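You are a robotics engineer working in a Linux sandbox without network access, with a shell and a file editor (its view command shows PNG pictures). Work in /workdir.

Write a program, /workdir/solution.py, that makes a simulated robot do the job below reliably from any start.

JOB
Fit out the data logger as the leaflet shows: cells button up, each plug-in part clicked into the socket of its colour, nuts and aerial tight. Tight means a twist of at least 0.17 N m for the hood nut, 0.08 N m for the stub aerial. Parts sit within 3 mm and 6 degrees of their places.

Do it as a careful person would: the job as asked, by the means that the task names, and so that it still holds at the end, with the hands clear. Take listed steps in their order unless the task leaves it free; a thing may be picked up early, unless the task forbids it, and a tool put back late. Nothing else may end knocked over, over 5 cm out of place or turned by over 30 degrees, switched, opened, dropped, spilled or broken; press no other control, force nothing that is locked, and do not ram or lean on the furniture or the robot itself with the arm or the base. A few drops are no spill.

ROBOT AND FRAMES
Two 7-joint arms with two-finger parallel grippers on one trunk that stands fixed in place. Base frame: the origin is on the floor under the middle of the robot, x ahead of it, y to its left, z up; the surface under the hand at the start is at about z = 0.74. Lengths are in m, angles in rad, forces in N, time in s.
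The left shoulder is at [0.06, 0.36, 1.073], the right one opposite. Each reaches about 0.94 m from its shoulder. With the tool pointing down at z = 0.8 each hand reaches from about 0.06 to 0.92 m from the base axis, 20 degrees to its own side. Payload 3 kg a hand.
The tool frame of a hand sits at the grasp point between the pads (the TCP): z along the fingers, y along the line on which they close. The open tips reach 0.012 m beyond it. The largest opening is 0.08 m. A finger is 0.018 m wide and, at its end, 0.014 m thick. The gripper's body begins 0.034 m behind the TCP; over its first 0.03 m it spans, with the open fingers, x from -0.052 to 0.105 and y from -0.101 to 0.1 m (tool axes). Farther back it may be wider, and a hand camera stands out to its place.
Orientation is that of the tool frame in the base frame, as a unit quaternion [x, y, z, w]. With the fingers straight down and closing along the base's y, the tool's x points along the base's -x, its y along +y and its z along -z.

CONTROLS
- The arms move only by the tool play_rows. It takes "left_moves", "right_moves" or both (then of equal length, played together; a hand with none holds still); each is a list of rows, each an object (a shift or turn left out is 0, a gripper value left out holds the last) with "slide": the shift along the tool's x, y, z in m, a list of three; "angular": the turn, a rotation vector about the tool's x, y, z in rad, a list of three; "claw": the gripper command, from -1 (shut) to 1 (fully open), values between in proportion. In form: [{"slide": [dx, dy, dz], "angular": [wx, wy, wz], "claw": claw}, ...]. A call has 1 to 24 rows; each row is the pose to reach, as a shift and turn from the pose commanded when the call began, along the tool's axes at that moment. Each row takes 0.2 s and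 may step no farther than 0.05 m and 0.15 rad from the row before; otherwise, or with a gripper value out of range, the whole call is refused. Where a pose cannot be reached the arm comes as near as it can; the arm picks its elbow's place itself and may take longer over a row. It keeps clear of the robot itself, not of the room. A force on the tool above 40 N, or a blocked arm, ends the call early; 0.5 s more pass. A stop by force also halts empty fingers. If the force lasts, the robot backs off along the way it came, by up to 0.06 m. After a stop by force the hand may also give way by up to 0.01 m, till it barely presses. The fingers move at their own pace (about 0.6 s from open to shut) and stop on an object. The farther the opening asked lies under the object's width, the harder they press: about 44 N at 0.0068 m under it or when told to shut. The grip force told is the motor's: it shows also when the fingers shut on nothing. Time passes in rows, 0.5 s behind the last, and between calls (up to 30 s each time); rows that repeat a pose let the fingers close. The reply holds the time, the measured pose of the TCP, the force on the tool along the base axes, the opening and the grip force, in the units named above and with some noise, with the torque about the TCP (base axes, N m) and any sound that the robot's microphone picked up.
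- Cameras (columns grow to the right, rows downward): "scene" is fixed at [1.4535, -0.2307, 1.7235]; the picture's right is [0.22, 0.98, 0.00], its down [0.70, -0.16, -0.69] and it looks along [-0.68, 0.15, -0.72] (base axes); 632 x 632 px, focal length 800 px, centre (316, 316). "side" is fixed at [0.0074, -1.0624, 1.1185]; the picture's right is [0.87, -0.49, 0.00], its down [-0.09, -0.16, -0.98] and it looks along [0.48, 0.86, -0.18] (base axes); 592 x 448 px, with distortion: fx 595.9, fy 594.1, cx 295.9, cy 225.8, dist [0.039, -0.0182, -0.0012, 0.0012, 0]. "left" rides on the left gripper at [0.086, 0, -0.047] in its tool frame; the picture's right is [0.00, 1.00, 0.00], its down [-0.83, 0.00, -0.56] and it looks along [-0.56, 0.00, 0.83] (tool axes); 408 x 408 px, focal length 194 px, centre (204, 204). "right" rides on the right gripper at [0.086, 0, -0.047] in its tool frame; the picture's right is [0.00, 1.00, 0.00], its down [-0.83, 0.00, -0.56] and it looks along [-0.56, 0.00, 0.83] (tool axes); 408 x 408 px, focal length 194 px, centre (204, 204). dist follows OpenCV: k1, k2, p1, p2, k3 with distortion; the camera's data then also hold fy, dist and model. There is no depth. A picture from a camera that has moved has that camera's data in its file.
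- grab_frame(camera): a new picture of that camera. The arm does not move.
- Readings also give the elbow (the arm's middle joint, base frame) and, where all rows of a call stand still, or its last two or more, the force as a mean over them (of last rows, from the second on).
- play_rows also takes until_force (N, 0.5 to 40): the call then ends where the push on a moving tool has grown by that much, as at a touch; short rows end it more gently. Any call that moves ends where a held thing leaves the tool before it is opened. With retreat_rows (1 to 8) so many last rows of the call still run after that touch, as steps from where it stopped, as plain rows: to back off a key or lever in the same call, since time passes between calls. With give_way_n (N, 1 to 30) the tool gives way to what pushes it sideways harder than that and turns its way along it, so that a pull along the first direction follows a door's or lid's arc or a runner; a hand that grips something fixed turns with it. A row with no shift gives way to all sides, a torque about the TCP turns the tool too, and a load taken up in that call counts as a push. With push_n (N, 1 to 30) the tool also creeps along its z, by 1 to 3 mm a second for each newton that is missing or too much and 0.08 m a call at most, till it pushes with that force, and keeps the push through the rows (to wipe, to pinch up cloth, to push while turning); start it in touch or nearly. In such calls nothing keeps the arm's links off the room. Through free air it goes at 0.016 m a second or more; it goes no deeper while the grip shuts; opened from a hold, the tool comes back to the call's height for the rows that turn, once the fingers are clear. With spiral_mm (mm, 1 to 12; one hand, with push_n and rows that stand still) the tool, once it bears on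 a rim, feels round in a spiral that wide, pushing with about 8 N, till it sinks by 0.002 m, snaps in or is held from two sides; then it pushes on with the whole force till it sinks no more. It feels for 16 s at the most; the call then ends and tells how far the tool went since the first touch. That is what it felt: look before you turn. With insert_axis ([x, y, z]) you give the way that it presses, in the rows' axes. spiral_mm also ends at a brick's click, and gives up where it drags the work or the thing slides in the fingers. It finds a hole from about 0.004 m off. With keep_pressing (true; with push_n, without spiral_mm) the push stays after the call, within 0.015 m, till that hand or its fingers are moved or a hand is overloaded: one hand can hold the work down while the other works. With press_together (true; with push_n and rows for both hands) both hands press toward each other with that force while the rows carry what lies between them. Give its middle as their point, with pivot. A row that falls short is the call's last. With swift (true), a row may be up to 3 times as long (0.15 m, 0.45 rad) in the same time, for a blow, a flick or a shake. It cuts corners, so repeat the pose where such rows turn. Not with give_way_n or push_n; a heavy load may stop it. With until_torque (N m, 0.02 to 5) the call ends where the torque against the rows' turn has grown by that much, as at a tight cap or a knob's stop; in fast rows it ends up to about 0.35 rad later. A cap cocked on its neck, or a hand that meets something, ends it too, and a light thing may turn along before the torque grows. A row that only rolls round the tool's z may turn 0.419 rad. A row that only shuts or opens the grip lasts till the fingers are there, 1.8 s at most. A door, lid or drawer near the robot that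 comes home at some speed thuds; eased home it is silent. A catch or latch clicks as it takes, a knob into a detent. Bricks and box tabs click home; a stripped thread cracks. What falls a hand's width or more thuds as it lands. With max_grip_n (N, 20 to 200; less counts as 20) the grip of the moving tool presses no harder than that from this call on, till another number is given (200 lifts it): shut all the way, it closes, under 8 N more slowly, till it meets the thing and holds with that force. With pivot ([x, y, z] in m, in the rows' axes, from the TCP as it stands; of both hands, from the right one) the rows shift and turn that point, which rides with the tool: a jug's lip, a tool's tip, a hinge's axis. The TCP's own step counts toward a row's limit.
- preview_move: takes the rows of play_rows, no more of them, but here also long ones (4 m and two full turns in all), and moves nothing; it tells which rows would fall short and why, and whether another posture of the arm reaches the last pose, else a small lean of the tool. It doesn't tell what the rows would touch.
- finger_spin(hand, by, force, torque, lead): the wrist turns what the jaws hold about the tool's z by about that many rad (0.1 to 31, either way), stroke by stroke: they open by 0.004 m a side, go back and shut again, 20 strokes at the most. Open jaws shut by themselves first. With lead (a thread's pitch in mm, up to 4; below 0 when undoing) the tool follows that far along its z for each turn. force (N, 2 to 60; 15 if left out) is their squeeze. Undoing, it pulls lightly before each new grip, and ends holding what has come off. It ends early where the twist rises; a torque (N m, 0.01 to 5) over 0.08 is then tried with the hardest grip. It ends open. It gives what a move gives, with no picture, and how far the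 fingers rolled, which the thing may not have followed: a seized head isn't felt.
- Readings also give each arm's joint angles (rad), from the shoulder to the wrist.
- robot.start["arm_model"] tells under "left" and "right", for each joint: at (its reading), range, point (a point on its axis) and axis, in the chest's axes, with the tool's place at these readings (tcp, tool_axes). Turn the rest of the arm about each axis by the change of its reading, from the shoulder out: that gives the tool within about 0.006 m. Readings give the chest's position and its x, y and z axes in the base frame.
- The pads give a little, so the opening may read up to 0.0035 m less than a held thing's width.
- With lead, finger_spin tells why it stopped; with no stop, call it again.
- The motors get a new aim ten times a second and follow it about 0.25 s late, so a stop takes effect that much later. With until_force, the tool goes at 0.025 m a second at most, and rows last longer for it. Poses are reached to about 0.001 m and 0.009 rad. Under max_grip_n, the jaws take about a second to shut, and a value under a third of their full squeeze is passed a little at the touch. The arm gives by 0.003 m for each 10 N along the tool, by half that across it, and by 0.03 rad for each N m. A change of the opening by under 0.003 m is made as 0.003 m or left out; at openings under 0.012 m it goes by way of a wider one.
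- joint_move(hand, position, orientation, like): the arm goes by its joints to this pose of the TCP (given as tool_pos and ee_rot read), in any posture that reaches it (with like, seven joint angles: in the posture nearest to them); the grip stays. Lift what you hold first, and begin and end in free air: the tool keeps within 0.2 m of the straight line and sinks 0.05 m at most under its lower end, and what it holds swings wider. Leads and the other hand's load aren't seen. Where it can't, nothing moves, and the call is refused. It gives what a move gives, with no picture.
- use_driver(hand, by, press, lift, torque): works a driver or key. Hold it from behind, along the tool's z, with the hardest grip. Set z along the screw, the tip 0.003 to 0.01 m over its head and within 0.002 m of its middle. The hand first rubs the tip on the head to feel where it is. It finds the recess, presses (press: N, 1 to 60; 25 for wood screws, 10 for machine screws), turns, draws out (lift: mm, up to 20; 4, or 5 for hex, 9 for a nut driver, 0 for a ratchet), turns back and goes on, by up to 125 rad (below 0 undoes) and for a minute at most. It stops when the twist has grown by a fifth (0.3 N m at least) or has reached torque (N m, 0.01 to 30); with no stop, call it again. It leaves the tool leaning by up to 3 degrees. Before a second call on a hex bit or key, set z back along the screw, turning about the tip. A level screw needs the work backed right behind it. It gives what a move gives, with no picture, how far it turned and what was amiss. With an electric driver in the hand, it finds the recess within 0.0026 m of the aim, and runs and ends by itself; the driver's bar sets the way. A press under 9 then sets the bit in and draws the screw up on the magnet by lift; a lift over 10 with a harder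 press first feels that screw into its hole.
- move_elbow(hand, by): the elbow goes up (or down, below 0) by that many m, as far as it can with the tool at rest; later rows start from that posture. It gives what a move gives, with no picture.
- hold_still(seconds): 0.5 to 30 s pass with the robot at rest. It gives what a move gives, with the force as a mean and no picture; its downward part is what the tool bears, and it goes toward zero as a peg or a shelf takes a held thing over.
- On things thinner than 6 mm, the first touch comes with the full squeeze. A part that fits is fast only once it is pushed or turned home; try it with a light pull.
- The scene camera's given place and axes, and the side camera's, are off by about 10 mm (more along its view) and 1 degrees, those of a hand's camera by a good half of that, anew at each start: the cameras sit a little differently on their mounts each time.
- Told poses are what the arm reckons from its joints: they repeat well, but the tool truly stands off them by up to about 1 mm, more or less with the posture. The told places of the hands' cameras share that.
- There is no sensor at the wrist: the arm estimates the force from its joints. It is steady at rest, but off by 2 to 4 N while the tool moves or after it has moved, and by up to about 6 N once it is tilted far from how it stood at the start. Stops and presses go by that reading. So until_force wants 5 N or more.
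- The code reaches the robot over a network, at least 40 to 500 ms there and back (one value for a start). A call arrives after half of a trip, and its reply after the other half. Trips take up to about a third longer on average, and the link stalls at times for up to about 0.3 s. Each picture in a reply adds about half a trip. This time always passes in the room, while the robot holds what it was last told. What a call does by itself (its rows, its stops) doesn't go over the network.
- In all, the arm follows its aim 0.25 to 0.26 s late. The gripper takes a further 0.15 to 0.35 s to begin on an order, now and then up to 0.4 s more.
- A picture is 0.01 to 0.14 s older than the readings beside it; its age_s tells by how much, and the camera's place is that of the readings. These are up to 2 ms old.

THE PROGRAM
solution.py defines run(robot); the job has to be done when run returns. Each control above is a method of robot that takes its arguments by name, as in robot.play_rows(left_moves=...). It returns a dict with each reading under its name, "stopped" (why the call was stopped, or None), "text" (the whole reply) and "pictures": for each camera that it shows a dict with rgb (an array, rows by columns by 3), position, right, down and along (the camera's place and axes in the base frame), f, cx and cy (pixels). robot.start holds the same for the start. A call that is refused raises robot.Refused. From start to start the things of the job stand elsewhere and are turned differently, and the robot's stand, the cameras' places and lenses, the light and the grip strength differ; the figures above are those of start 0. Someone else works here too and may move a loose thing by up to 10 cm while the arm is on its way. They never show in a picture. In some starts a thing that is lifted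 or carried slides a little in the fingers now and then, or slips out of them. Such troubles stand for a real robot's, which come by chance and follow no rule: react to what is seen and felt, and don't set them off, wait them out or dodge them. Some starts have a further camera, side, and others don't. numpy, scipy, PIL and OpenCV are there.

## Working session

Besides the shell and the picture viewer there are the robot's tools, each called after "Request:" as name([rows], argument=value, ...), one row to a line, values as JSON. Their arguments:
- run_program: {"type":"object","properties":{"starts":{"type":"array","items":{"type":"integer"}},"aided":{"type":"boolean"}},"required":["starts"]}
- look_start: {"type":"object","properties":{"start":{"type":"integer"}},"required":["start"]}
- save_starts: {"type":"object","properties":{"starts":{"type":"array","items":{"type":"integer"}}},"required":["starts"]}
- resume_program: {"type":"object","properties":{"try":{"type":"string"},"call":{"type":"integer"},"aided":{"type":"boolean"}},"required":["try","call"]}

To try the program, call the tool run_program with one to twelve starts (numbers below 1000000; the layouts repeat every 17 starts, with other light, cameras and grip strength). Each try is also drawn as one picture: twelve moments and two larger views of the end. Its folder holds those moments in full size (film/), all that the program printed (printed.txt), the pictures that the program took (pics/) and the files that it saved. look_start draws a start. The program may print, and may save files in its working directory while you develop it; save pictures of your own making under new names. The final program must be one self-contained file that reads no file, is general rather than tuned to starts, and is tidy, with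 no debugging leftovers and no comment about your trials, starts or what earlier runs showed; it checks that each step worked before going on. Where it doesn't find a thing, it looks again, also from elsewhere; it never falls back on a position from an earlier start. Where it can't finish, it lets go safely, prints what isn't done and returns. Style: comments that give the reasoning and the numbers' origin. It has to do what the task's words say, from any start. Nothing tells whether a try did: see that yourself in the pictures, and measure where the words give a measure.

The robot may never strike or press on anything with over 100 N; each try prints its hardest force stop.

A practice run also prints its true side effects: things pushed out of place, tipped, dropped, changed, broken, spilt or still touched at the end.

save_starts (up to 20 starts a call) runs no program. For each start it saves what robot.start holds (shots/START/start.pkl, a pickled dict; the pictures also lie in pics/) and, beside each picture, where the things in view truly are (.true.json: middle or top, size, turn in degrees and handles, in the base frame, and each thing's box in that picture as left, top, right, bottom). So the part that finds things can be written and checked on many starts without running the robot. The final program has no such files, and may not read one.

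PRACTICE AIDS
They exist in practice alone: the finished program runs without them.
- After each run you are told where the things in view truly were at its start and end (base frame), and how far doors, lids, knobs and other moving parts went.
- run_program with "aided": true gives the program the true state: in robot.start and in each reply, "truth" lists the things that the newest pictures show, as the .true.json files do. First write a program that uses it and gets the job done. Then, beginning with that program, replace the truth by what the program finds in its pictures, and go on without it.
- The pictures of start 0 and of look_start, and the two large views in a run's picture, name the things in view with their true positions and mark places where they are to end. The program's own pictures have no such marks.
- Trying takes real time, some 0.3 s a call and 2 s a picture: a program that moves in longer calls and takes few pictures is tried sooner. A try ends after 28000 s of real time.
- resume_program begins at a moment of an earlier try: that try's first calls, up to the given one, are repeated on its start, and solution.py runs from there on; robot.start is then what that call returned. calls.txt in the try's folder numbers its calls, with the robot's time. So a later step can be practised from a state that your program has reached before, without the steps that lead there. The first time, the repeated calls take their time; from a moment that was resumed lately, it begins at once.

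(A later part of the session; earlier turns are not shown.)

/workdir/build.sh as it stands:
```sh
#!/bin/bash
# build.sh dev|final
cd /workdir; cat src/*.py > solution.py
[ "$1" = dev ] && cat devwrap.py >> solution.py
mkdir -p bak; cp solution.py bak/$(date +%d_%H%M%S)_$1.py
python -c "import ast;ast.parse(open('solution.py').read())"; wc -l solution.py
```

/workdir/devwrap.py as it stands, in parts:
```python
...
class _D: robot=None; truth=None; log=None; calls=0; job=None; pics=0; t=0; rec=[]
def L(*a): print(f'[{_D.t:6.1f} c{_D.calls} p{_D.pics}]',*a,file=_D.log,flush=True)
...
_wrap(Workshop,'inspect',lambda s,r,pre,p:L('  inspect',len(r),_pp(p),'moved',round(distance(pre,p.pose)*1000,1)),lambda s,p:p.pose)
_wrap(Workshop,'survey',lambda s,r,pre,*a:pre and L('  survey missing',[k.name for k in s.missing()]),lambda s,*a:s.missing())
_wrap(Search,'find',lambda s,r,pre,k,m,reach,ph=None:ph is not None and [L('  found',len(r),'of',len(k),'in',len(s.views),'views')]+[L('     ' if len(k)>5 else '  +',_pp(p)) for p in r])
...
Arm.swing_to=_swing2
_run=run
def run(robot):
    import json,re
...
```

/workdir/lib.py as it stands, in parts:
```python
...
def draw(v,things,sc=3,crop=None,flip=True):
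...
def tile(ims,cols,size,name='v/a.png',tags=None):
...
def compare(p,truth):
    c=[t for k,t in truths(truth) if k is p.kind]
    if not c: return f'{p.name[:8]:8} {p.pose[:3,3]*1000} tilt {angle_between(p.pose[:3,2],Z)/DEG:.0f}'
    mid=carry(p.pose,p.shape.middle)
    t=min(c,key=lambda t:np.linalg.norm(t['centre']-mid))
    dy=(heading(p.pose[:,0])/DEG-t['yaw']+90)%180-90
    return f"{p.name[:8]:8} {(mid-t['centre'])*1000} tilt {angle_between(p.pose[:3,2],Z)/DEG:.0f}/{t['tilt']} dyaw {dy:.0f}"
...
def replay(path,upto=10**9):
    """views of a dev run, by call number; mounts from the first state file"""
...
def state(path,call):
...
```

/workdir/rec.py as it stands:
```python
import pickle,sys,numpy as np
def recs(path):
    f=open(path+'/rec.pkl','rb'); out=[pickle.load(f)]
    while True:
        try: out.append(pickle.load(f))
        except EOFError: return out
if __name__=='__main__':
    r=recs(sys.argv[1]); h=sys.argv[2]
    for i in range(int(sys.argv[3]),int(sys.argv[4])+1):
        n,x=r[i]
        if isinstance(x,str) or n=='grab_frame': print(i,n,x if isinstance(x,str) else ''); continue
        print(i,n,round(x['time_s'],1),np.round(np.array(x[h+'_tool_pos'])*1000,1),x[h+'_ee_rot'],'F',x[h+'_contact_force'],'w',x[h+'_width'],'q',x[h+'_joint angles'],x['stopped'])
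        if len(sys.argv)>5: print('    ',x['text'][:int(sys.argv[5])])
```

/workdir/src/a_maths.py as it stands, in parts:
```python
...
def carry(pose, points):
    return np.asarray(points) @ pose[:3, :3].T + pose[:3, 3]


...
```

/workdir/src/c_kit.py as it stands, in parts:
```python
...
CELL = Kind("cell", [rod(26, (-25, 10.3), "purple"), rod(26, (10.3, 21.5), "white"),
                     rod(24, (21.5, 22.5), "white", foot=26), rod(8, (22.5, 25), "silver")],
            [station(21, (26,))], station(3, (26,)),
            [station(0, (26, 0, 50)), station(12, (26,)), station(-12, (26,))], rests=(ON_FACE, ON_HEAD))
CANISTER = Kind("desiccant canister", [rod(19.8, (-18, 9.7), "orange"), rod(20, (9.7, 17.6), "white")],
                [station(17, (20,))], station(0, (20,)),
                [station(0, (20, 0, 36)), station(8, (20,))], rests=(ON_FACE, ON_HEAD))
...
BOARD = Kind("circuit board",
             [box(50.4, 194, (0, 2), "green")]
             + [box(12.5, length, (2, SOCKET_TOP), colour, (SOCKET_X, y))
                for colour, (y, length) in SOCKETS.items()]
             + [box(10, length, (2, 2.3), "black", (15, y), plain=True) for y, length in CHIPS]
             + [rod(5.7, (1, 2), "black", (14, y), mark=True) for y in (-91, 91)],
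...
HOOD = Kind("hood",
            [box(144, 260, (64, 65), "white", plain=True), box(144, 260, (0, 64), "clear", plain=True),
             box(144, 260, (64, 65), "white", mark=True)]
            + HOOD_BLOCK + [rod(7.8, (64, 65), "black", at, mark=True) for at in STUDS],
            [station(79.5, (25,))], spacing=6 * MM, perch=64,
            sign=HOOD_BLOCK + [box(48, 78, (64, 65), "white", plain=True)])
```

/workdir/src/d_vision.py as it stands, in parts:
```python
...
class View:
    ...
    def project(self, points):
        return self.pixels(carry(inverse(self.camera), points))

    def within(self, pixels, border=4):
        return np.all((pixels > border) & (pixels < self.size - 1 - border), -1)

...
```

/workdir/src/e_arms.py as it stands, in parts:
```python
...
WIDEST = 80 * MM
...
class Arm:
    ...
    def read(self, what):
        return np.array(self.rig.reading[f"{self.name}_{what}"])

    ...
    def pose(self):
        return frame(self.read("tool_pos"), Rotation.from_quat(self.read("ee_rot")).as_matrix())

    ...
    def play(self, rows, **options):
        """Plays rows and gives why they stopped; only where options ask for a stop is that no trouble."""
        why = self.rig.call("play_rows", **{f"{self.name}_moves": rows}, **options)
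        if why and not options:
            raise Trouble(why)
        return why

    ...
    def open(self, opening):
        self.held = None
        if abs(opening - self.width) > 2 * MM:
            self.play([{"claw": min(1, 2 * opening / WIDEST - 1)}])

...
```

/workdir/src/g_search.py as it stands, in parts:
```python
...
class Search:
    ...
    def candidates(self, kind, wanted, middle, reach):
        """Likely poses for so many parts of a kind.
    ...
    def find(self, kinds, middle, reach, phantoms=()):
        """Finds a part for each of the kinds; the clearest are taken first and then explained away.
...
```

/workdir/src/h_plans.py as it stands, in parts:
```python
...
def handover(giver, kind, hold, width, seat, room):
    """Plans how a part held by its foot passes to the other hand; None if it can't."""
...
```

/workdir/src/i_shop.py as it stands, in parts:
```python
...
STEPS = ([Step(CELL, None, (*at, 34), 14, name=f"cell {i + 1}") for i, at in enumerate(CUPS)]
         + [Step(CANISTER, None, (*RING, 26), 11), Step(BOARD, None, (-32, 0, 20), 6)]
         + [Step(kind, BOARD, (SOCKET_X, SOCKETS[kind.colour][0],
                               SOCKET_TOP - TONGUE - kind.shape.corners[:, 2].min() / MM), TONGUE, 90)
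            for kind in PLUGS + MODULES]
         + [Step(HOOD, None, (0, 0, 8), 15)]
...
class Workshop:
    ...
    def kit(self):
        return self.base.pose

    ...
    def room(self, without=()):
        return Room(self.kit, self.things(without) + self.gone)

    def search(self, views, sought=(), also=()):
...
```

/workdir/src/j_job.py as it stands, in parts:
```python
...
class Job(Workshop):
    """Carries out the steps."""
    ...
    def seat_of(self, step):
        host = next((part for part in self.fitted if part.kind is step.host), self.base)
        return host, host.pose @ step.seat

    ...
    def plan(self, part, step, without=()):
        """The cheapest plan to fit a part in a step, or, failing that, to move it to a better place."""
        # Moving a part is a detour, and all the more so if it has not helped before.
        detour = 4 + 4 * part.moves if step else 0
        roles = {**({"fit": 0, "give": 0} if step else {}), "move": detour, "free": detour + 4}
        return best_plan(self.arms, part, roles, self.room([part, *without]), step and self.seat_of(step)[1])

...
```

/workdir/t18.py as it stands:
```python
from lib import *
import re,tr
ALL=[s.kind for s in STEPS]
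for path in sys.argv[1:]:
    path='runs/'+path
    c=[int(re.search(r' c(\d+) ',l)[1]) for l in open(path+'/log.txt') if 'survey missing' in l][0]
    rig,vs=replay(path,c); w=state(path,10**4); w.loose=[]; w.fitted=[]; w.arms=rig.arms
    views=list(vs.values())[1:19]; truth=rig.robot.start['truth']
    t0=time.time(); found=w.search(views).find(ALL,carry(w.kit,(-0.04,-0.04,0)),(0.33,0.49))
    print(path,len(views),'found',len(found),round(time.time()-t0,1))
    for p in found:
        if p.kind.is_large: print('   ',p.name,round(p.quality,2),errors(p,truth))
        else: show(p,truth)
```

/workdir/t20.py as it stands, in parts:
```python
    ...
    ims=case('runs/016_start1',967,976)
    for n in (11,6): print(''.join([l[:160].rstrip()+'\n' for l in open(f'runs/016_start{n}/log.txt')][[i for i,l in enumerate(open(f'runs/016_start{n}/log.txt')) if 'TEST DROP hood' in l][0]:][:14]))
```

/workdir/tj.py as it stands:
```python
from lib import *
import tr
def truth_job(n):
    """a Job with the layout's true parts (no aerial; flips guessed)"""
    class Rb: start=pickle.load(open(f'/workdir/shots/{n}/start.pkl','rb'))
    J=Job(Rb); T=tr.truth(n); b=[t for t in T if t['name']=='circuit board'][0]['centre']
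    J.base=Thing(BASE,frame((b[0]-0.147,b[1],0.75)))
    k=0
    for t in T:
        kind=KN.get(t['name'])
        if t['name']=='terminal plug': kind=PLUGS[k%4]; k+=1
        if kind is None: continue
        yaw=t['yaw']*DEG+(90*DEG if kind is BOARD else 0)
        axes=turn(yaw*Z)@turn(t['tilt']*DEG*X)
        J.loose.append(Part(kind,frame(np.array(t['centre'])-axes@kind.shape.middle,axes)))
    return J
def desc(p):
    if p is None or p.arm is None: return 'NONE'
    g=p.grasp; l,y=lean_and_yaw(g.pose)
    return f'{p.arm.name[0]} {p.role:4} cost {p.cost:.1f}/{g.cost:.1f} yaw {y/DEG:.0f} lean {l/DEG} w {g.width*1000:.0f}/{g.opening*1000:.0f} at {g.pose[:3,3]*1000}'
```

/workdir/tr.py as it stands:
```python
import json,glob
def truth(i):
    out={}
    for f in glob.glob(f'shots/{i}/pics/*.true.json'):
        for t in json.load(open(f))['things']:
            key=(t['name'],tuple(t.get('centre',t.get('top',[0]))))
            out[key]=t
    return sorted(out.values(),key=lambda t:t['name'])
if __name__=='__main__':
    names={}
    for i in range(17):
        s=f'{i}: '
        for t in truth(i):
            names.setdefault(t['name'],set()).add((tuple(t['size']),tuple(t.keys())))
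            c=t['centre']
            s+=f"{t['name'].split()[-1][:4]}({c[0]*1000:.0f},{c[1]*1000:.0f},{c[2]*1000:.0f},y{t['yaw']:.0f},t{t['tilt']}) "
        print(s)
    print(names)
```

View /workdir/v/a.png

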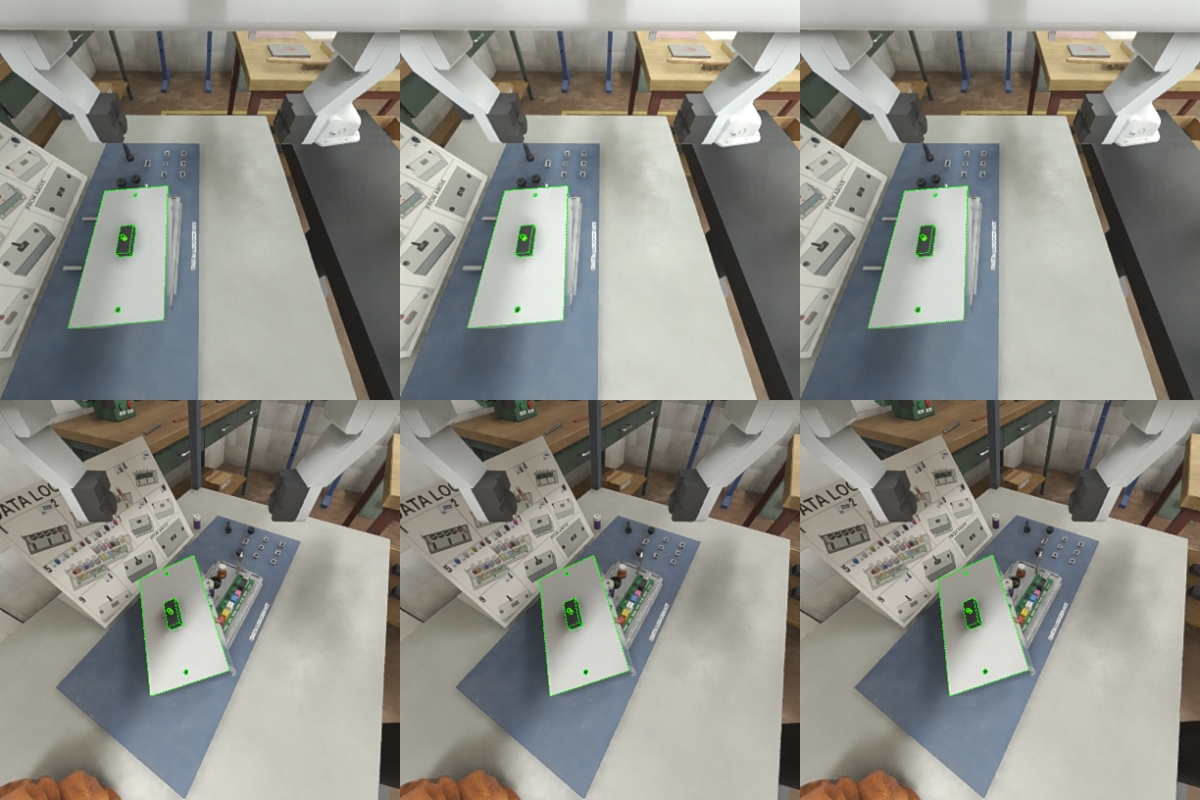

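```bash
cd /workdir && nproc && free -g | head -2 && (for r in 016_start1 016_start4 016_start6 016_start7 016_start8 016_start10 016_start11 016_start12 015_start0 015_start13 015_start5 015_start9; do echo $r; done | OMP_NUM_THREADS=1 xargs -P 4 -n 1 python t18.py) 2>&1 | cut -c1-150
```

```text
2
               total        used        free      shared  buff/cache   available
Mem:               3           0           3           0           0           3
runs/016_start4 18 found 17 60.9
    hood 0.37 (np.float64(1.1093465596761451), np.float64(0.2207170236524849))
    circuit board 0.48 (np.float64(1.305105543256774), np.float64(0.13004414434844316))
    aerial   [ 651.84 -261.69  759.45] tilt 96 0.45
    white pl [-1.24 -0.52  0.21] tilt 0/0 dyaw 2 0.21
runs/016_start6 18 found 17 62.9
    hood 0.44 (np.float64(0.40532945130327064), np.float64(0.08580751703187758))
    circuit board 0.49 (np.float64(1.2585872589160174), np.float64(0.15891513438796098))
    cell     [-0.1  -1.78  0.44] tilt 0/0 dyaw 61 0.29
    cell     [-1.42 -0.99  0.27] tilt 0/0 dyaw -8 0.29
    aerial   [ 780.19 -313.13  758.76] tilt 96 0.43
    memory m [-0.75  0.47  2.54] tilt 90/90 dyaw -0 0.27
runs/016_start1 18 found 17 63.9
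    hood 0.46 (np.float64(0.0987075712435), np.float64(0.12575892981175912))
    circuit board 0.54 (np.float64(0.11938894142266607), np.float64(0.2896137314141243))
    aerial   [ 627.67 -182.61  759.09] tilt 96 0.41
    radio mo [-0.4  -0.27 -0.42] tilt 90/90 dyaw 0 0.3
runs/016_start7 18 found 17 70.8
    hood 0.48 (np.float64(0.6599751814720876), np.float64(0.11198369387850361))
    circuit board 0.5 (np.float64(0.444602333653843), np.float64(0.24917286461558075))
    aerial   [ 701.19 -383.52  759.48] tilt 96 0.39
runs/016_start8 18 found 17 57.9
    hood 0.45 (np.float64(0.5126516844645881), np.float64(0.1006415876700993))
    circuit board 0.5 (np.float64(0.6366256838786077), np.float64(0.2523419618670645))
    cell     [-1.22 -0.57  0.81] tilt 0/0 dyaw 27 0.25
    yellow p [ 0.58 -0.    0.24] tilt 90/90 dyaw 0 0.27
    aerial   [ 713.4  -296.65  759.76] tilt 96 0.37
    white pl [-1.9   0.58  0.58] tilt 0/0 dyaw -1 0.25
runs/016_start12 18 found 17 50.8
    hood 0.47 (np.float64(0.41367212386530666), np.float64(0.04056601037143105))
    circuit board 0.52 (np.float64(1.0934623993311445), np.float64(0.2835652190932562))
    aerial   [ 767.53 -302.11  759.78] tilt 96 0.42
    nut      [-63.71 -10.84   3.62] tilt 167/0 dyaw -88 0.31
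runs/016_start10 18 found 17 59.8
    hood 0.49 (np.float64(0.7903379903488982), np.float64(0.24242613744181926))
    circuit board 0.51 (np.float64(0.3596909572573585), np.float64(0.27024177559982865))
    aerial   [ 692.9  -210.43  759.09] tilt 96 0.49
    memory m [-0.38  0.79  3.71] tilt 90/90 dyaw -2 0.28
    white pl [ 0.   -0.03  0.32] tilt 0/0 dyaw -0 0.21
runs/016_start11 18 found 17 60.0
    hood 0.45 (np.float64(0.38435121988120513), np.float64(0.1808786158789099))
    circuit board 0.51 (np.float64(1.1155514928466177), np.float64(0.20513047550452768))
    cell     [-1.43 -0.96  0.73] tilt 0/0 dyaw -77 0.29
    aerial   [ 704.56 -191.57  783.09] tilt 0 0.39
runs/015_start0 18 found 16 61.9
    hood 0.45 (np.float64(0.7871014028971499), np.float64(0.14666285865110587))
    circuit board 0.5 (np.float64(2.6994979958959116), np.float64(0.10683719315373774))
    cell     [ 2.38 -0.2  -0.86] tilt 0/0 dyaw -12 0.45
    cell     [ 0.33 -2.93 -0.25] tilt 90/90 dyaw 2 0.37
    aerial   [ 705.38 -191.55  783.05] tilt 0 0.38
    white pl [-194.31 -340.12   -0.65] tilt 85/59 dyaw -4 0.12
runs/015_start9 18 found 17 59.9
    hood 0.42 (np.float64(0.6319394320796546), np.float64(0.15833912044210874))
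    circuit board 0.53 (np.float64(0.6898693337431302), np.float64(0.2784115040282066))
    cell     [0.08 0.17 0.72] tilt 0/0 dyaw 68 0.26
    aerial   [ 626.35 -292.13  759.  ] tilt 96 0.4
runs/015_start5 18 found 17 64.2
    hood 0.46 (np.float64(0.6886926380023385), np.float64(0.1887875389024482))
    circuit board 0.53 (np.float64(0.8726464991873679), np.float64(0.22581161177166845))
    aerial   [ 704.4  -190.41  783.51] tilt 0 0.37
runs/015_start13 18 found 17 65.9
    hood 0.45 (np.float64(0.46186749204998023), np.float64(0.06284738689639012))
    circuit board 0.51 (np.float64(0.644159899468242), np.float64(0.22044924460855253))
    aerial   [ 678.28 -223.45  759.86] tilt 96 0.36
```

```bash
cd /workdir && cat > t22.py <<'EOF'
from tj import *
# plans for all cells, the canister, the hood and the board in every layout
n=int(sys.argv[1]); J=truth_job(n); out=[]
for step in STEPS:
    if step.kind in (CELL,CANISTER,HOOD,BOARD):
        parts=J.candidates(step.kind); t0=time.time(); plans=[J.plan(p,step) for p in parts]; pl=min(plans,key=lambda p:p.cost); part=parts[plans.index(pl)]
        if pl.role!='fit' or pl.cost>2:
            s=f'{n} {step.name[:8]} {desc(pl)} {time.time()-t0:.1f}s'
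            if pl.role=='give':
                h=handover(pl.arm,step.kind,pl.grasp.hold,pl.grasp.width,J.seat_of(step)[1],J.room([part])); s+=f' | offer {(h.offer[:3,3]-J.kit[:3,3])*1000} z-axes {h.offer[:3,2]} {h.grasp.pose[:3,2]} cost {h.grasp.cost:.1f}'
            out.append(s)
    else:
        c=[p for p in J.loose if p.kind is step.kind]
        if not c: continue
        part=c[0]
    J.loose.remove(part); part.pose=J.seat_of(step)[1]; part.step=step; J.fitted.append(part)
print('\n'.join(out))
EOF
seq 0 16 | OMP_NUM_THREADS=1 xargs -P 4 -n 1 python t22.py 2>&1 | cut -c1-230
```

```text
3 cell 4 r move cost 4.5/0.5 yaw 21 lean [  5.38 -14.     0.  ] w 26/35 at [ 858.28 -288.28  779.9 ] 3.6s
0 cell 4 r move cost 10.5/6.3 yaw 164 lean [-11.03 -38.45   0.  ] w 26/35 at [ 824.9  -214.1   759.89] 3.8s

2 cell 1 r move cost 4.2/0.0 yaw 45 lean [0. 0. 0.] w 26/35 at [ 815. -130.  790.] 15.8s
2 cell 2 r move cost 4.5/0.5 yaw 45 lean [ 10.61 -10.61   0.  ] w 26/35 at [814.45 -75.55 789.9 ] 10.9s
2 cell 3 r move cost 4.6/0.5 yaw 15 lean [  3.88 -14.49   0.  ] w 26/35 at [ 874.25 -283.2   779.9 ] 7.4s
2 cell 4 r move cost 5.4/1.2 yaw 35 lean [ 14.34 -20.48   0.  ] w 26/35 at [ 884.1  -163.33  781.98] 3.5s
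1 cell 3 r move cost 4.8/0.6 yaw 56 lean [12.44 -8.39  0.  ] w 26/35 at [ 847.2  -169.18  782.31] 10.0s
1 cell 4 NONE 6.6s
5 cell 4 r move cost 4.5/0.5 yaw 33 lean [  8.17 -12.58   0.  ] w 26/35 at [ 854.35 -188.42  779.9 ] 3.5s
9 desiccan r give cost 1.7/0.1 yaw 86 lean [0. 0. 0.] w 20/29 at [ 726.39 -352.78  755.5 ] 2.2s | offer [-20.     0.   157.29] z-axes [ 0.    0.71 -0.71] [ 0.   -0.71 -0.71] cost 1.4
7 cell 4 r give cost 2.1/0.1 yaw -87 lean [0. 0. 0.] w 26/35 at [ 669.69 -452.01  758.5 ] 1.8s | offer [-20.     0.   157.29] z-axes [ 0.    0.71 -0.71] [ 0.   -0.71 -0.71] cost 1.7
7 desiccan r give cost 2.2/0.1 yaw 92 lean [0. 0. 0.] w 20/29 at [ 723.31 -461.79  755.5 ] 2.3s | offer [-20.     0.   157.29] z-axes [-0.    0.71 -0.71] [-0.   -0.71 -0.71] cost 1.9
6 cell 3 r move cost 4.5/0.5 yaw 20 lean [  5.13 -14.1    0.  ] w 26/35 at [ 837.27 -153.27  765.9 ] 6.6s
6 cell 4 r move cost 4.8/0.5 yaw 14 lean [  3.63 -14.55   0.  ] w 26/35 at [ 888.25 -272.19  779.9 ] 3.5s
6 circuit  r fit  cost 4.7/3.4 yaw 89 lean [14.96 -5.06  0.  ] w 12/22 at [800.74 -80.77 781.29] 2.2s
8 cell 4 r give cost 1.7/0.0 yaw 97 lean [0. 0. 0.] w 26/35 at [ 808.73 -411.96  756.  ] 2.3s | offer [-20.     0.   157.29] z-axes [-0.    0.71 -0.71] [-0.   -0.71 -0.71] cost 1.5
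11 cell 4 r move cost 4.5/0.5 yaw 30 lean [  7.5  -12.99   0.  ] w 26/35 at [ 845.33 -175.39  767.9 ] 3.3s
13 cell 4 r move cost 4.6/0.5 yaw 19 lean [  4.88 -14.18   0.  ] w 26/35 at [ 879.27 -269.25  779.9 ] 3.7s
13 circuit  r fit  cost 2.4/1.6 yaw 90 lean [0. 0. 0.] w 12/22 at [801.  -80.  778.4] 1.6s
10 cell 1 r give cost 2.7/0.0 yaw -98 lean [0. 0. 0.] w 26/35 at [ 844.84 -306.06  756.  ] 11.9s | offer [-20.     0.   157.29] z-axes [ 0.    0.71 -0.71] [ 0.   -0.71 -0.71] cost 2.1
10 cell 2 r move cost 4.1/0.0 yaw 26 lean [0. 0. 0.] w 26/35 at [736. -69. 790.] 10.9s
10 cell 3 r move cost 4.5/0.5 yaw 44 lean [ 10.42 -10.79   0.  ] w 26/35 at [800.44 -49.54 789.9 ] 7.6s
10 cell 4 r move cost 4.8/0.5 yaw 31 lean [  7.73 -12.86   0.  ] w 26/35 at [ 873.33 -165.4   779.9 ] 3.3s
12 cell 1 r move cost 4.1/0.0 yaw 25 lean [0. 0. 0.] w 26/35 at [ 790. -117.  790.] 15.3s
12 cell 2 r move cost 4.5/0.5 yaw 32 lean [  7.95 -12.72   0.  ] w 26/35 at [ 845.34 -238.41  789.9 ] 11.3s
12 cell 3 r move cost 4.6/0.5 yaw 18 lean [  4.64 -14.27   0.  ] w 26/35 at [ 879.26 -307.24  789.9 ] 6.4s
12 cell 4 r move cost 4.6/0.5 yaw 30 lean [  7.5  -12.99   0.  ] w 26/35 at [ 864.33 -180.39  789.9 ] 3.3s
12 circuit  NONE 9.9s
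16 cell 4 l move cost 5.3/1.3 yaw -42 lean [0. 0. 0.] w 26/35 at [723.2  124.32 790.  ] 2.8s
15 cell 1 r move cost 4.0/0.0 yaw 30 lean [0. 0. 0.] w 26/35 at [ 741. -289.  768.] 16.2s
15 cell 2 r move cost 4.2/0.0 yaw 45 lean [0. 0. 0.] w 26/35 at [ 815. -130.  790.] 10.5s
15 cell 3 r move cost 4.5/0.5 yaw 33 lean [  8.17 -12.58   0.  ] w 26/35 at [802.35 -53.42 765.9 ] 3.1s
15 cell 4 r move cost 7.4/3.2 yaw 168 lean [ -8.32 -39.13   0.  ] w 26/35 at [ 877.61 -196.88  756.1 ] 0.2s
14 cell 1 r give cost 3.2/1.4 yaw 171 lean [ -6.26 -39.51   0.  ] w 26/35 at [ 928.54 -333.18  757.21] 11.1s | offer [-20.     0.   173.62] z-axes [ 0.04  0.91 -0.42] [ 0.04 -0.91 -0.42] cost 1.3
14 cell 2 r move cost 4.5/0.5 yaw 35 lean [  8.6  -12.29   0.  ] w 26/35 at [816.36 -91.45 789.9 ] 9.9s
14 cell 3 r move cost 4.5/0.5 yaw 34 lean [  8.39 -12.44   0.  ] w 26/35 at [ 851.36 -228.43  789.9 ] 6.7s
14 cell 4 r move cost 5.0/0.8 yaw 25 lean [ 10.57 -22.66   0.  ] w 26/35 at [ 876.85 -104.54  789.72] 2.7s
14 circuit  NONE 5.3s
```

```bash
cd /workdir && cat > t23.py <<'EOF'
from lib import *
import re
ALL=[s.kind for s in STEPS]
path='runs/'+sys.argv[1]
c=[int(re.search(r' c(\d+) ',l)[1]) for l in open(path+'/log.txt') if 'survey missing' in l][0]
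rig,vs=replay(path,c); w=state(path,10**4); w.loose=[]; w.fitted=[]; w.arms=rig.arms
views=list(vs.values())[1:19]; truth=rig.robot.start['truth']
s=w.search(views); found=s.find(ALL,carry(w.kit,(-0.04,-0.04,0)),(0.33,0.49))
for p in found: print(compare(p,truth),round(p.quality,2),p.place*1000)
print([(t['name'],np.round(np.array(t['centre'])*1000),t['tilt']) for t in truth])
mid=np.array(eval(sys.argv[2]))
near=sorted(views,key=lambda v:np.linalg.norm(v.eye-mid)+(not v.within(v.project(mid),30)))[:6]
tile([draw(v,found,3,(mid,0.09)) for v in near],3,450)
EOF
python t23.py 016_start12 "(0.77,-0.27,0.76)" | cut -c1-900
```

```text
hood     [-0.4   0.06 -0.08] tilt 0/0 dyaw 90 0.47 [744.62 305.08 750.72]
circuit  [-0.68  0.72  0.46] tilt 0/0 dyaw 90 0.52 [856.29  40.72 762.86]
cell     [-0.59  1.55  1.04] tilt 0/0 dyaw -5 0.52 [ 789.41 -115.45  776.04]
cell     [-0.62  1.59  1.07] tilt 0/0 dyaw 66 0.45 [ 864.38 -178.41  776.07]
cell     [-0.29  1.82  0.77] tilt 0/0 dyaw -27 0.45 [ 845.71 -236.18  775.77]
desiccan [-0.79  1.34  0.41] tilt 0/0 dyaw 63 0.57 [ 757.21 -163.66  768.61]
cell     [-0.33  1.95  0.64] tilt 0/0 dyaw 75 0.34 [ 879.67 -305.05  775.64]
yellow p [-0.99  0.98  0.65] tilt 90/90 dyaw 0 0.39 [ 663.01 -133.02  756.65]
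red plug [-0.31  1.35 -0.01] tilt 90/90 dyaw 1 0.41 [ 617.69 -278.65  755.99]
blue plu [-0.38  1.05 -0.07] tilt 90/90 dyaw -0 0.43 [ 496.62 -177.95  745.93]
fuse     [0.03 0.65 0.74] tilt 90/90 dyaw 0 0.39 [ 467.03 -139.35  746.74]
aerial   [ 767.53 -302.11  759.78] tilt 96 0.42 [ 767.53 -302.11  759.78]
nut      [-0.37  1.81  0.23] tilt 0/0 dyaw -61 0.48 [ 803.63 -250.19  760.33]
memory m [0.09 1.63 0.16] tilt 90/90 dyaw 1 0.36 [ 656.09 -384.37  746.16]
nut      [-63.71 -10.84   3.62] tilt 167/0 dyaw -88 0.31 [ 729.31 -308.86  763.52]
radio mo [-0.42  1.46  0.16] tilt 90/90 dyaw -1 0.34 [ 740.58 -248.54  756.16]
white pl [-0.67  0.89  0.46] tilt 90/90 dyaw 1 0.34 [ 662.33 -175.11  756.46]
[('lithium cell', array([ 790., -117.,  775.]), 0), ('lithium cell', array([ 865., -180.,  775.]), 0), ('lithium cell', array([ 846., -238.,  775.]), 0), ('lithium cell', array([ 880., -307.,  775.]), 0), ('desiccant canister', array([ 758., -165.,  768.]), 0), ('circuit board', array([857.,  40., 768.]), 0), ('logger hood', array([745., 305., 797.]), 0), ('terminal plug', array([ 618., -280.,  756.]), 90), ('terminal plug', array([ 664., -134.,  756.]), 90), ('terminal plug', array([ 663., -176.,  756.]), 90), ('terminal plug', array([ 497., -179.,  746.]), 90), ('blade fuse', array([ 467., -140.,  746.]), 90), ('memory module', array([ 656., -386.,  746.]), 90), ('radio module', array([ 741., -250.,  756.]), 90), ('hood nut', array([ 804., -252.,  760.]), 0), ('hood nut', array([ 793., -298.,  760.]), 0)]
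```

View /workdir/v/a.png

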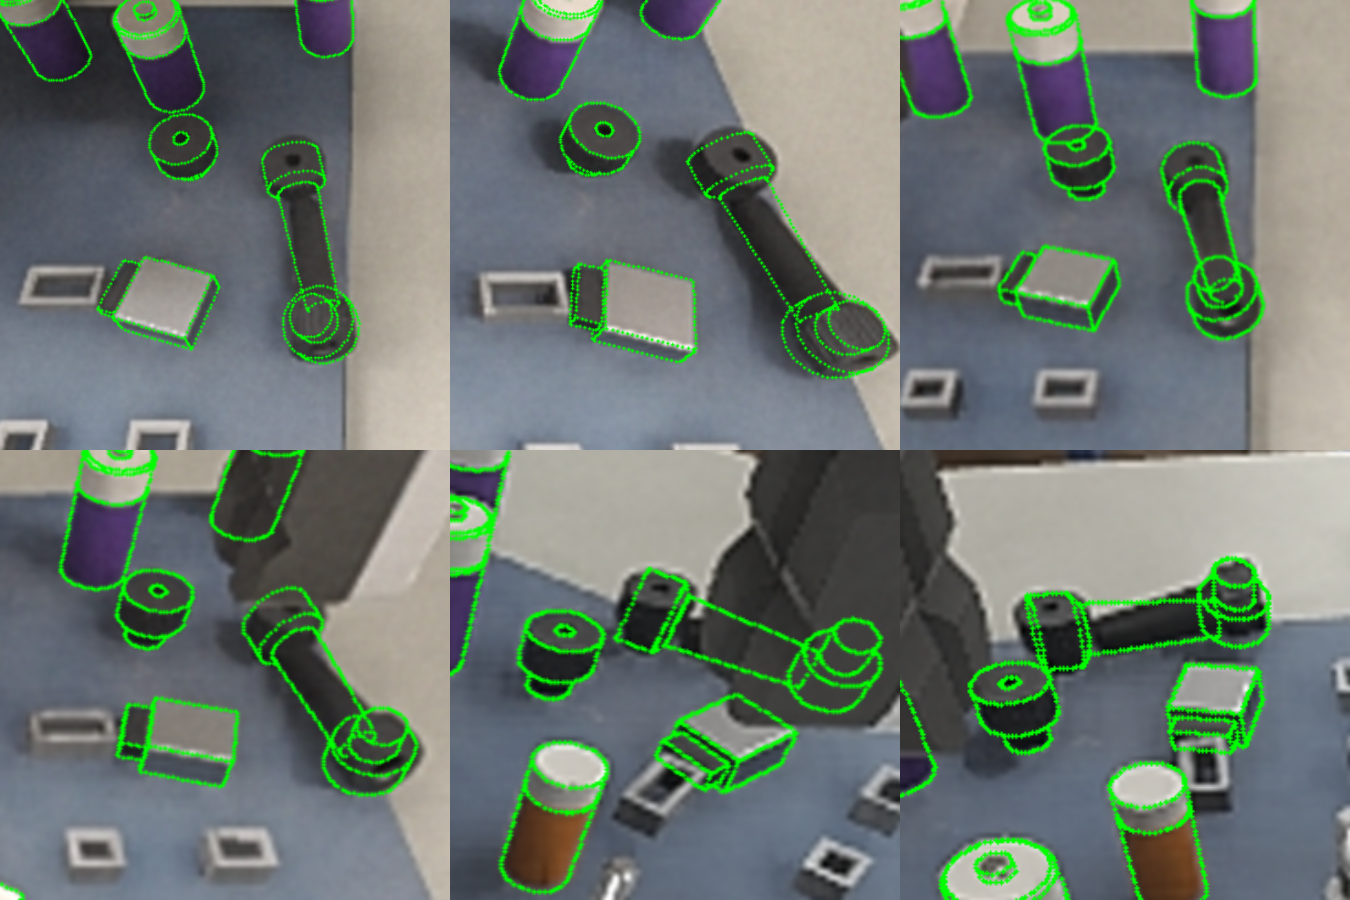

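```bash
cd /workdir && grep -n -E "nut|aerial" runs/016_start12/log.txt | grep -v finger_spin | cut -c1-190 | head -40
```

```text
15:[  82.1 c60 p19]       aerial [ 768.8 -301.9  759.4] q 0.41
16:[  82.1 c60 p19]       nut [ 803.6 -250.2  760.3] q 0.48 ERR [-0.4  1.8  0.2] tilt 0/0
18:[  82.1 c60 p19]       nut [ 729.3 -309.6  763.2] q 0.34 ERR [-63.7 -11.6   3.3] tilt 172/0
261:[1394.6 c875 p160] STEP nut 1 cpu 139
262:[1412.6 c885 p163]   inspect 3 nut [ 804.  -250.2  760.4] q 0.48 ERR [-0.   1.8  0.3] tilt 0/0 moved 0.3
263:[1412.6 c885 p163]   pick nut right move cost 4.0/0.0 yaw 33 lean 0 w 24/33 at [ 804.  -250.2  767.9]
264:[1420.1 c889 p164]    track nut moved [-0.3 -0.6  0.1  0.   0.   0.7] q 0.58  ERR [-0.4  1.2  0.4] tilt 0/0
265:[1435.2 c898 p165]    track nut moved [-0.2 -0.1  0.5  0.  -0.4  0. ] q 0.61  ERR [-0.8  0.4 -0.4] tilt 0/1
266:[1435.2 c898 p165]    track nut moved [-0.  -0.   0.4  0.1 -0.1  0. ] q 0.61  ERR [-0.9  0.5 -0.3] tilt 0/1
267:[1440.3 c902 p165]   parked nut [469.4  59.9 749.9] q 0.61 ERR [ -0.6   0.9 -31.2] tilt 0/1
268:[1440.3 c902 p165] STEP nut 1 cpu 143
269:[1455.6 c913 p168]   inspect 3 nut [470.5  58.7 749.9] q 0.45 ERR [-0.5 -0.3 -0.2] tilt 0/0 moved 1.6
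270:[1455.6 c913 p168]   pick nut left fit cost 0.0/0.0 yaw -59 lean 0 w 24/33 at [470.5  58.7 759.9]
271:[1461.4 c917 p169]    track nut moved [ 0.2  0.   0.2  0.   0.  -1.9] q 0.61  ERR [-0.3 -0.3 -0. ] tilt 0/0
272:[1473.3 c926 p170]    track nut moved [ 0.9  0.  -0.  -0.1 -0.1 -0. ] q 0.59  ERR [-0.4  0.2 -0.4] tilt 0/1
273:[1473.3 c926 p170]    track nut moved [ 1.   0.  -0.1 -0.1 -0.  -0. ] q 0.59  ERR [-0.4  0.2 -0.3] tilt 0/1
280:[1651.6 c939 p171]    track nut moved [-0.2 -0.4  0.1  0.1  0.  -0.1] q 0.62  ERR [-0.2  0.2  0.2] tilt 0/0
281:[1651.6 c939 p171]   FITTED nut 1
282:[1651.6 c939 p171] STEP nut 2 cpu 147
283:[1664.5 c948 p174]   inspect 3 nut [ 793.  -296.4  760. ] q 0.45 ERR [ 0.   1.6 -0.1] tilt 0/0 moved 0.4
284:[1664.5 c948 p174]   pick nut right fit cost 0.3/0.3 yaw 25 lean 0 w 24/33 at [ 793.  -296.4  770. ]
285:[1671.3 c952 p175]    track nut moved [-0.3 -0.   0.2 -0.   0.  -0.1] q 0.58  ERR [-0.3  1.5  0.1] tilt 0/0
286:[1686.1 c963 p176]    track nut moved [ 0.   0.1 -0.5  0.  -0.6  0. ] q 0.57  ERR [-1.   1.1 -0. ] tilt 1/0
287:[1686.1 c963 p176]    track nut moved [ 0.2  0.1 -0.6  0.  -0.1  0. ] q 0.57  ERR [-1.1  0.9  0.1] tilt 0/0
294:[1866.2 c976 p177]    track nut moved [-0.1 -0.1  0.   0.1 -0.2 -0.1] q 0.58  ERR [-1.   0.8 -0.2] tilt 0/0
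295:[1866.2 c976 p177]   FITTED nut 2
296:[1866.2 c976 p177] STEP aerial cpu 149
297:[1878.9 c988 p180]   inspect 3 aerial [ 753.2 -306.7  759.4] q 0.44 moved 0.4
298:[1878.9 c988 p180]   pick aerial right give cost 1.5/0.1 yaw 11 lean 0 w 16/24 at [ 746.2 -308.   765.6]
299:[1886.7 c992 p181]    track aerial moved [-0.3  0.5  0.3 -0.   0.   1. ] q 0.49 
300:[1907.5 c1006 p183]    track aerial moved [ 2.4 -0.  -0.6 -0.  -2.5  0.1] q 0.50 
301:[1907.5 c1006 p183]    track aerial moved [ 2.7 -0.  -0.2 -0.  -0.9  0.1] q 0.46 
303:[1926.2 c1017 p184]    track aerial moved [-0.2 -0.  -0.7  0.2  1.2 -0. ] q 0.53 
304:[1926.2 c1017 p184]    track aerial moved [-0.1 -0.  -0.4  0.3  0.1 -0. ] q 0.52 
309:[2018.6 c1026 p185]    track aerial moved [ 0.2  0.9  0.3 -2.9 -0.5 -0. ] q 0.47 
310:[2018.6 c1026 p185]   FITTED aerial
```

```bash
cd /workdir && python - <<'EOF'
s=open('devwrap.py').read()
s=s.replace("_run=run\n","""_ch=Job.check_hold
def _ch2(self,arm,views,also=()):
    if also and arm.held.kind in (CELL,CANISTER) and _D.drops.get('handover',0)>0:
        _D.drops['handover']-=1; L('  TEST DROP',arm.held.name,arm.pose[:3,3]*1000)
        self.rig.robot.play_rows(**{arm.name+'_moves':[{'claw':min(1,2*(arm.width+0.008)/WIDEST-1)},{},{}]})
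        arm.play([{'claw':-1}])
    return _ch(self,arm,views,also)
Job.check_hold=_ch2
_run=run
""")
open('devwrap.py','w').write(s)
EOF
cat > drops.json <<'EOF'
{"17":{"handover":1},"26":{"handover":2},"31":{"handover":2},"32":{"handover":1},
 "19":{"hood":0.9},"22":{"hood":0.5}}
EOF
python chk.py; ./build.sh dev; ls resume.pkl hook.py
```

```text
undefined set()
attrs? set()
once []
long 9
2368 solution.py
ls: cannot access 'resume.pkl': No such file or directory
ls: cannot access 'hook.py': No such file or directory
```

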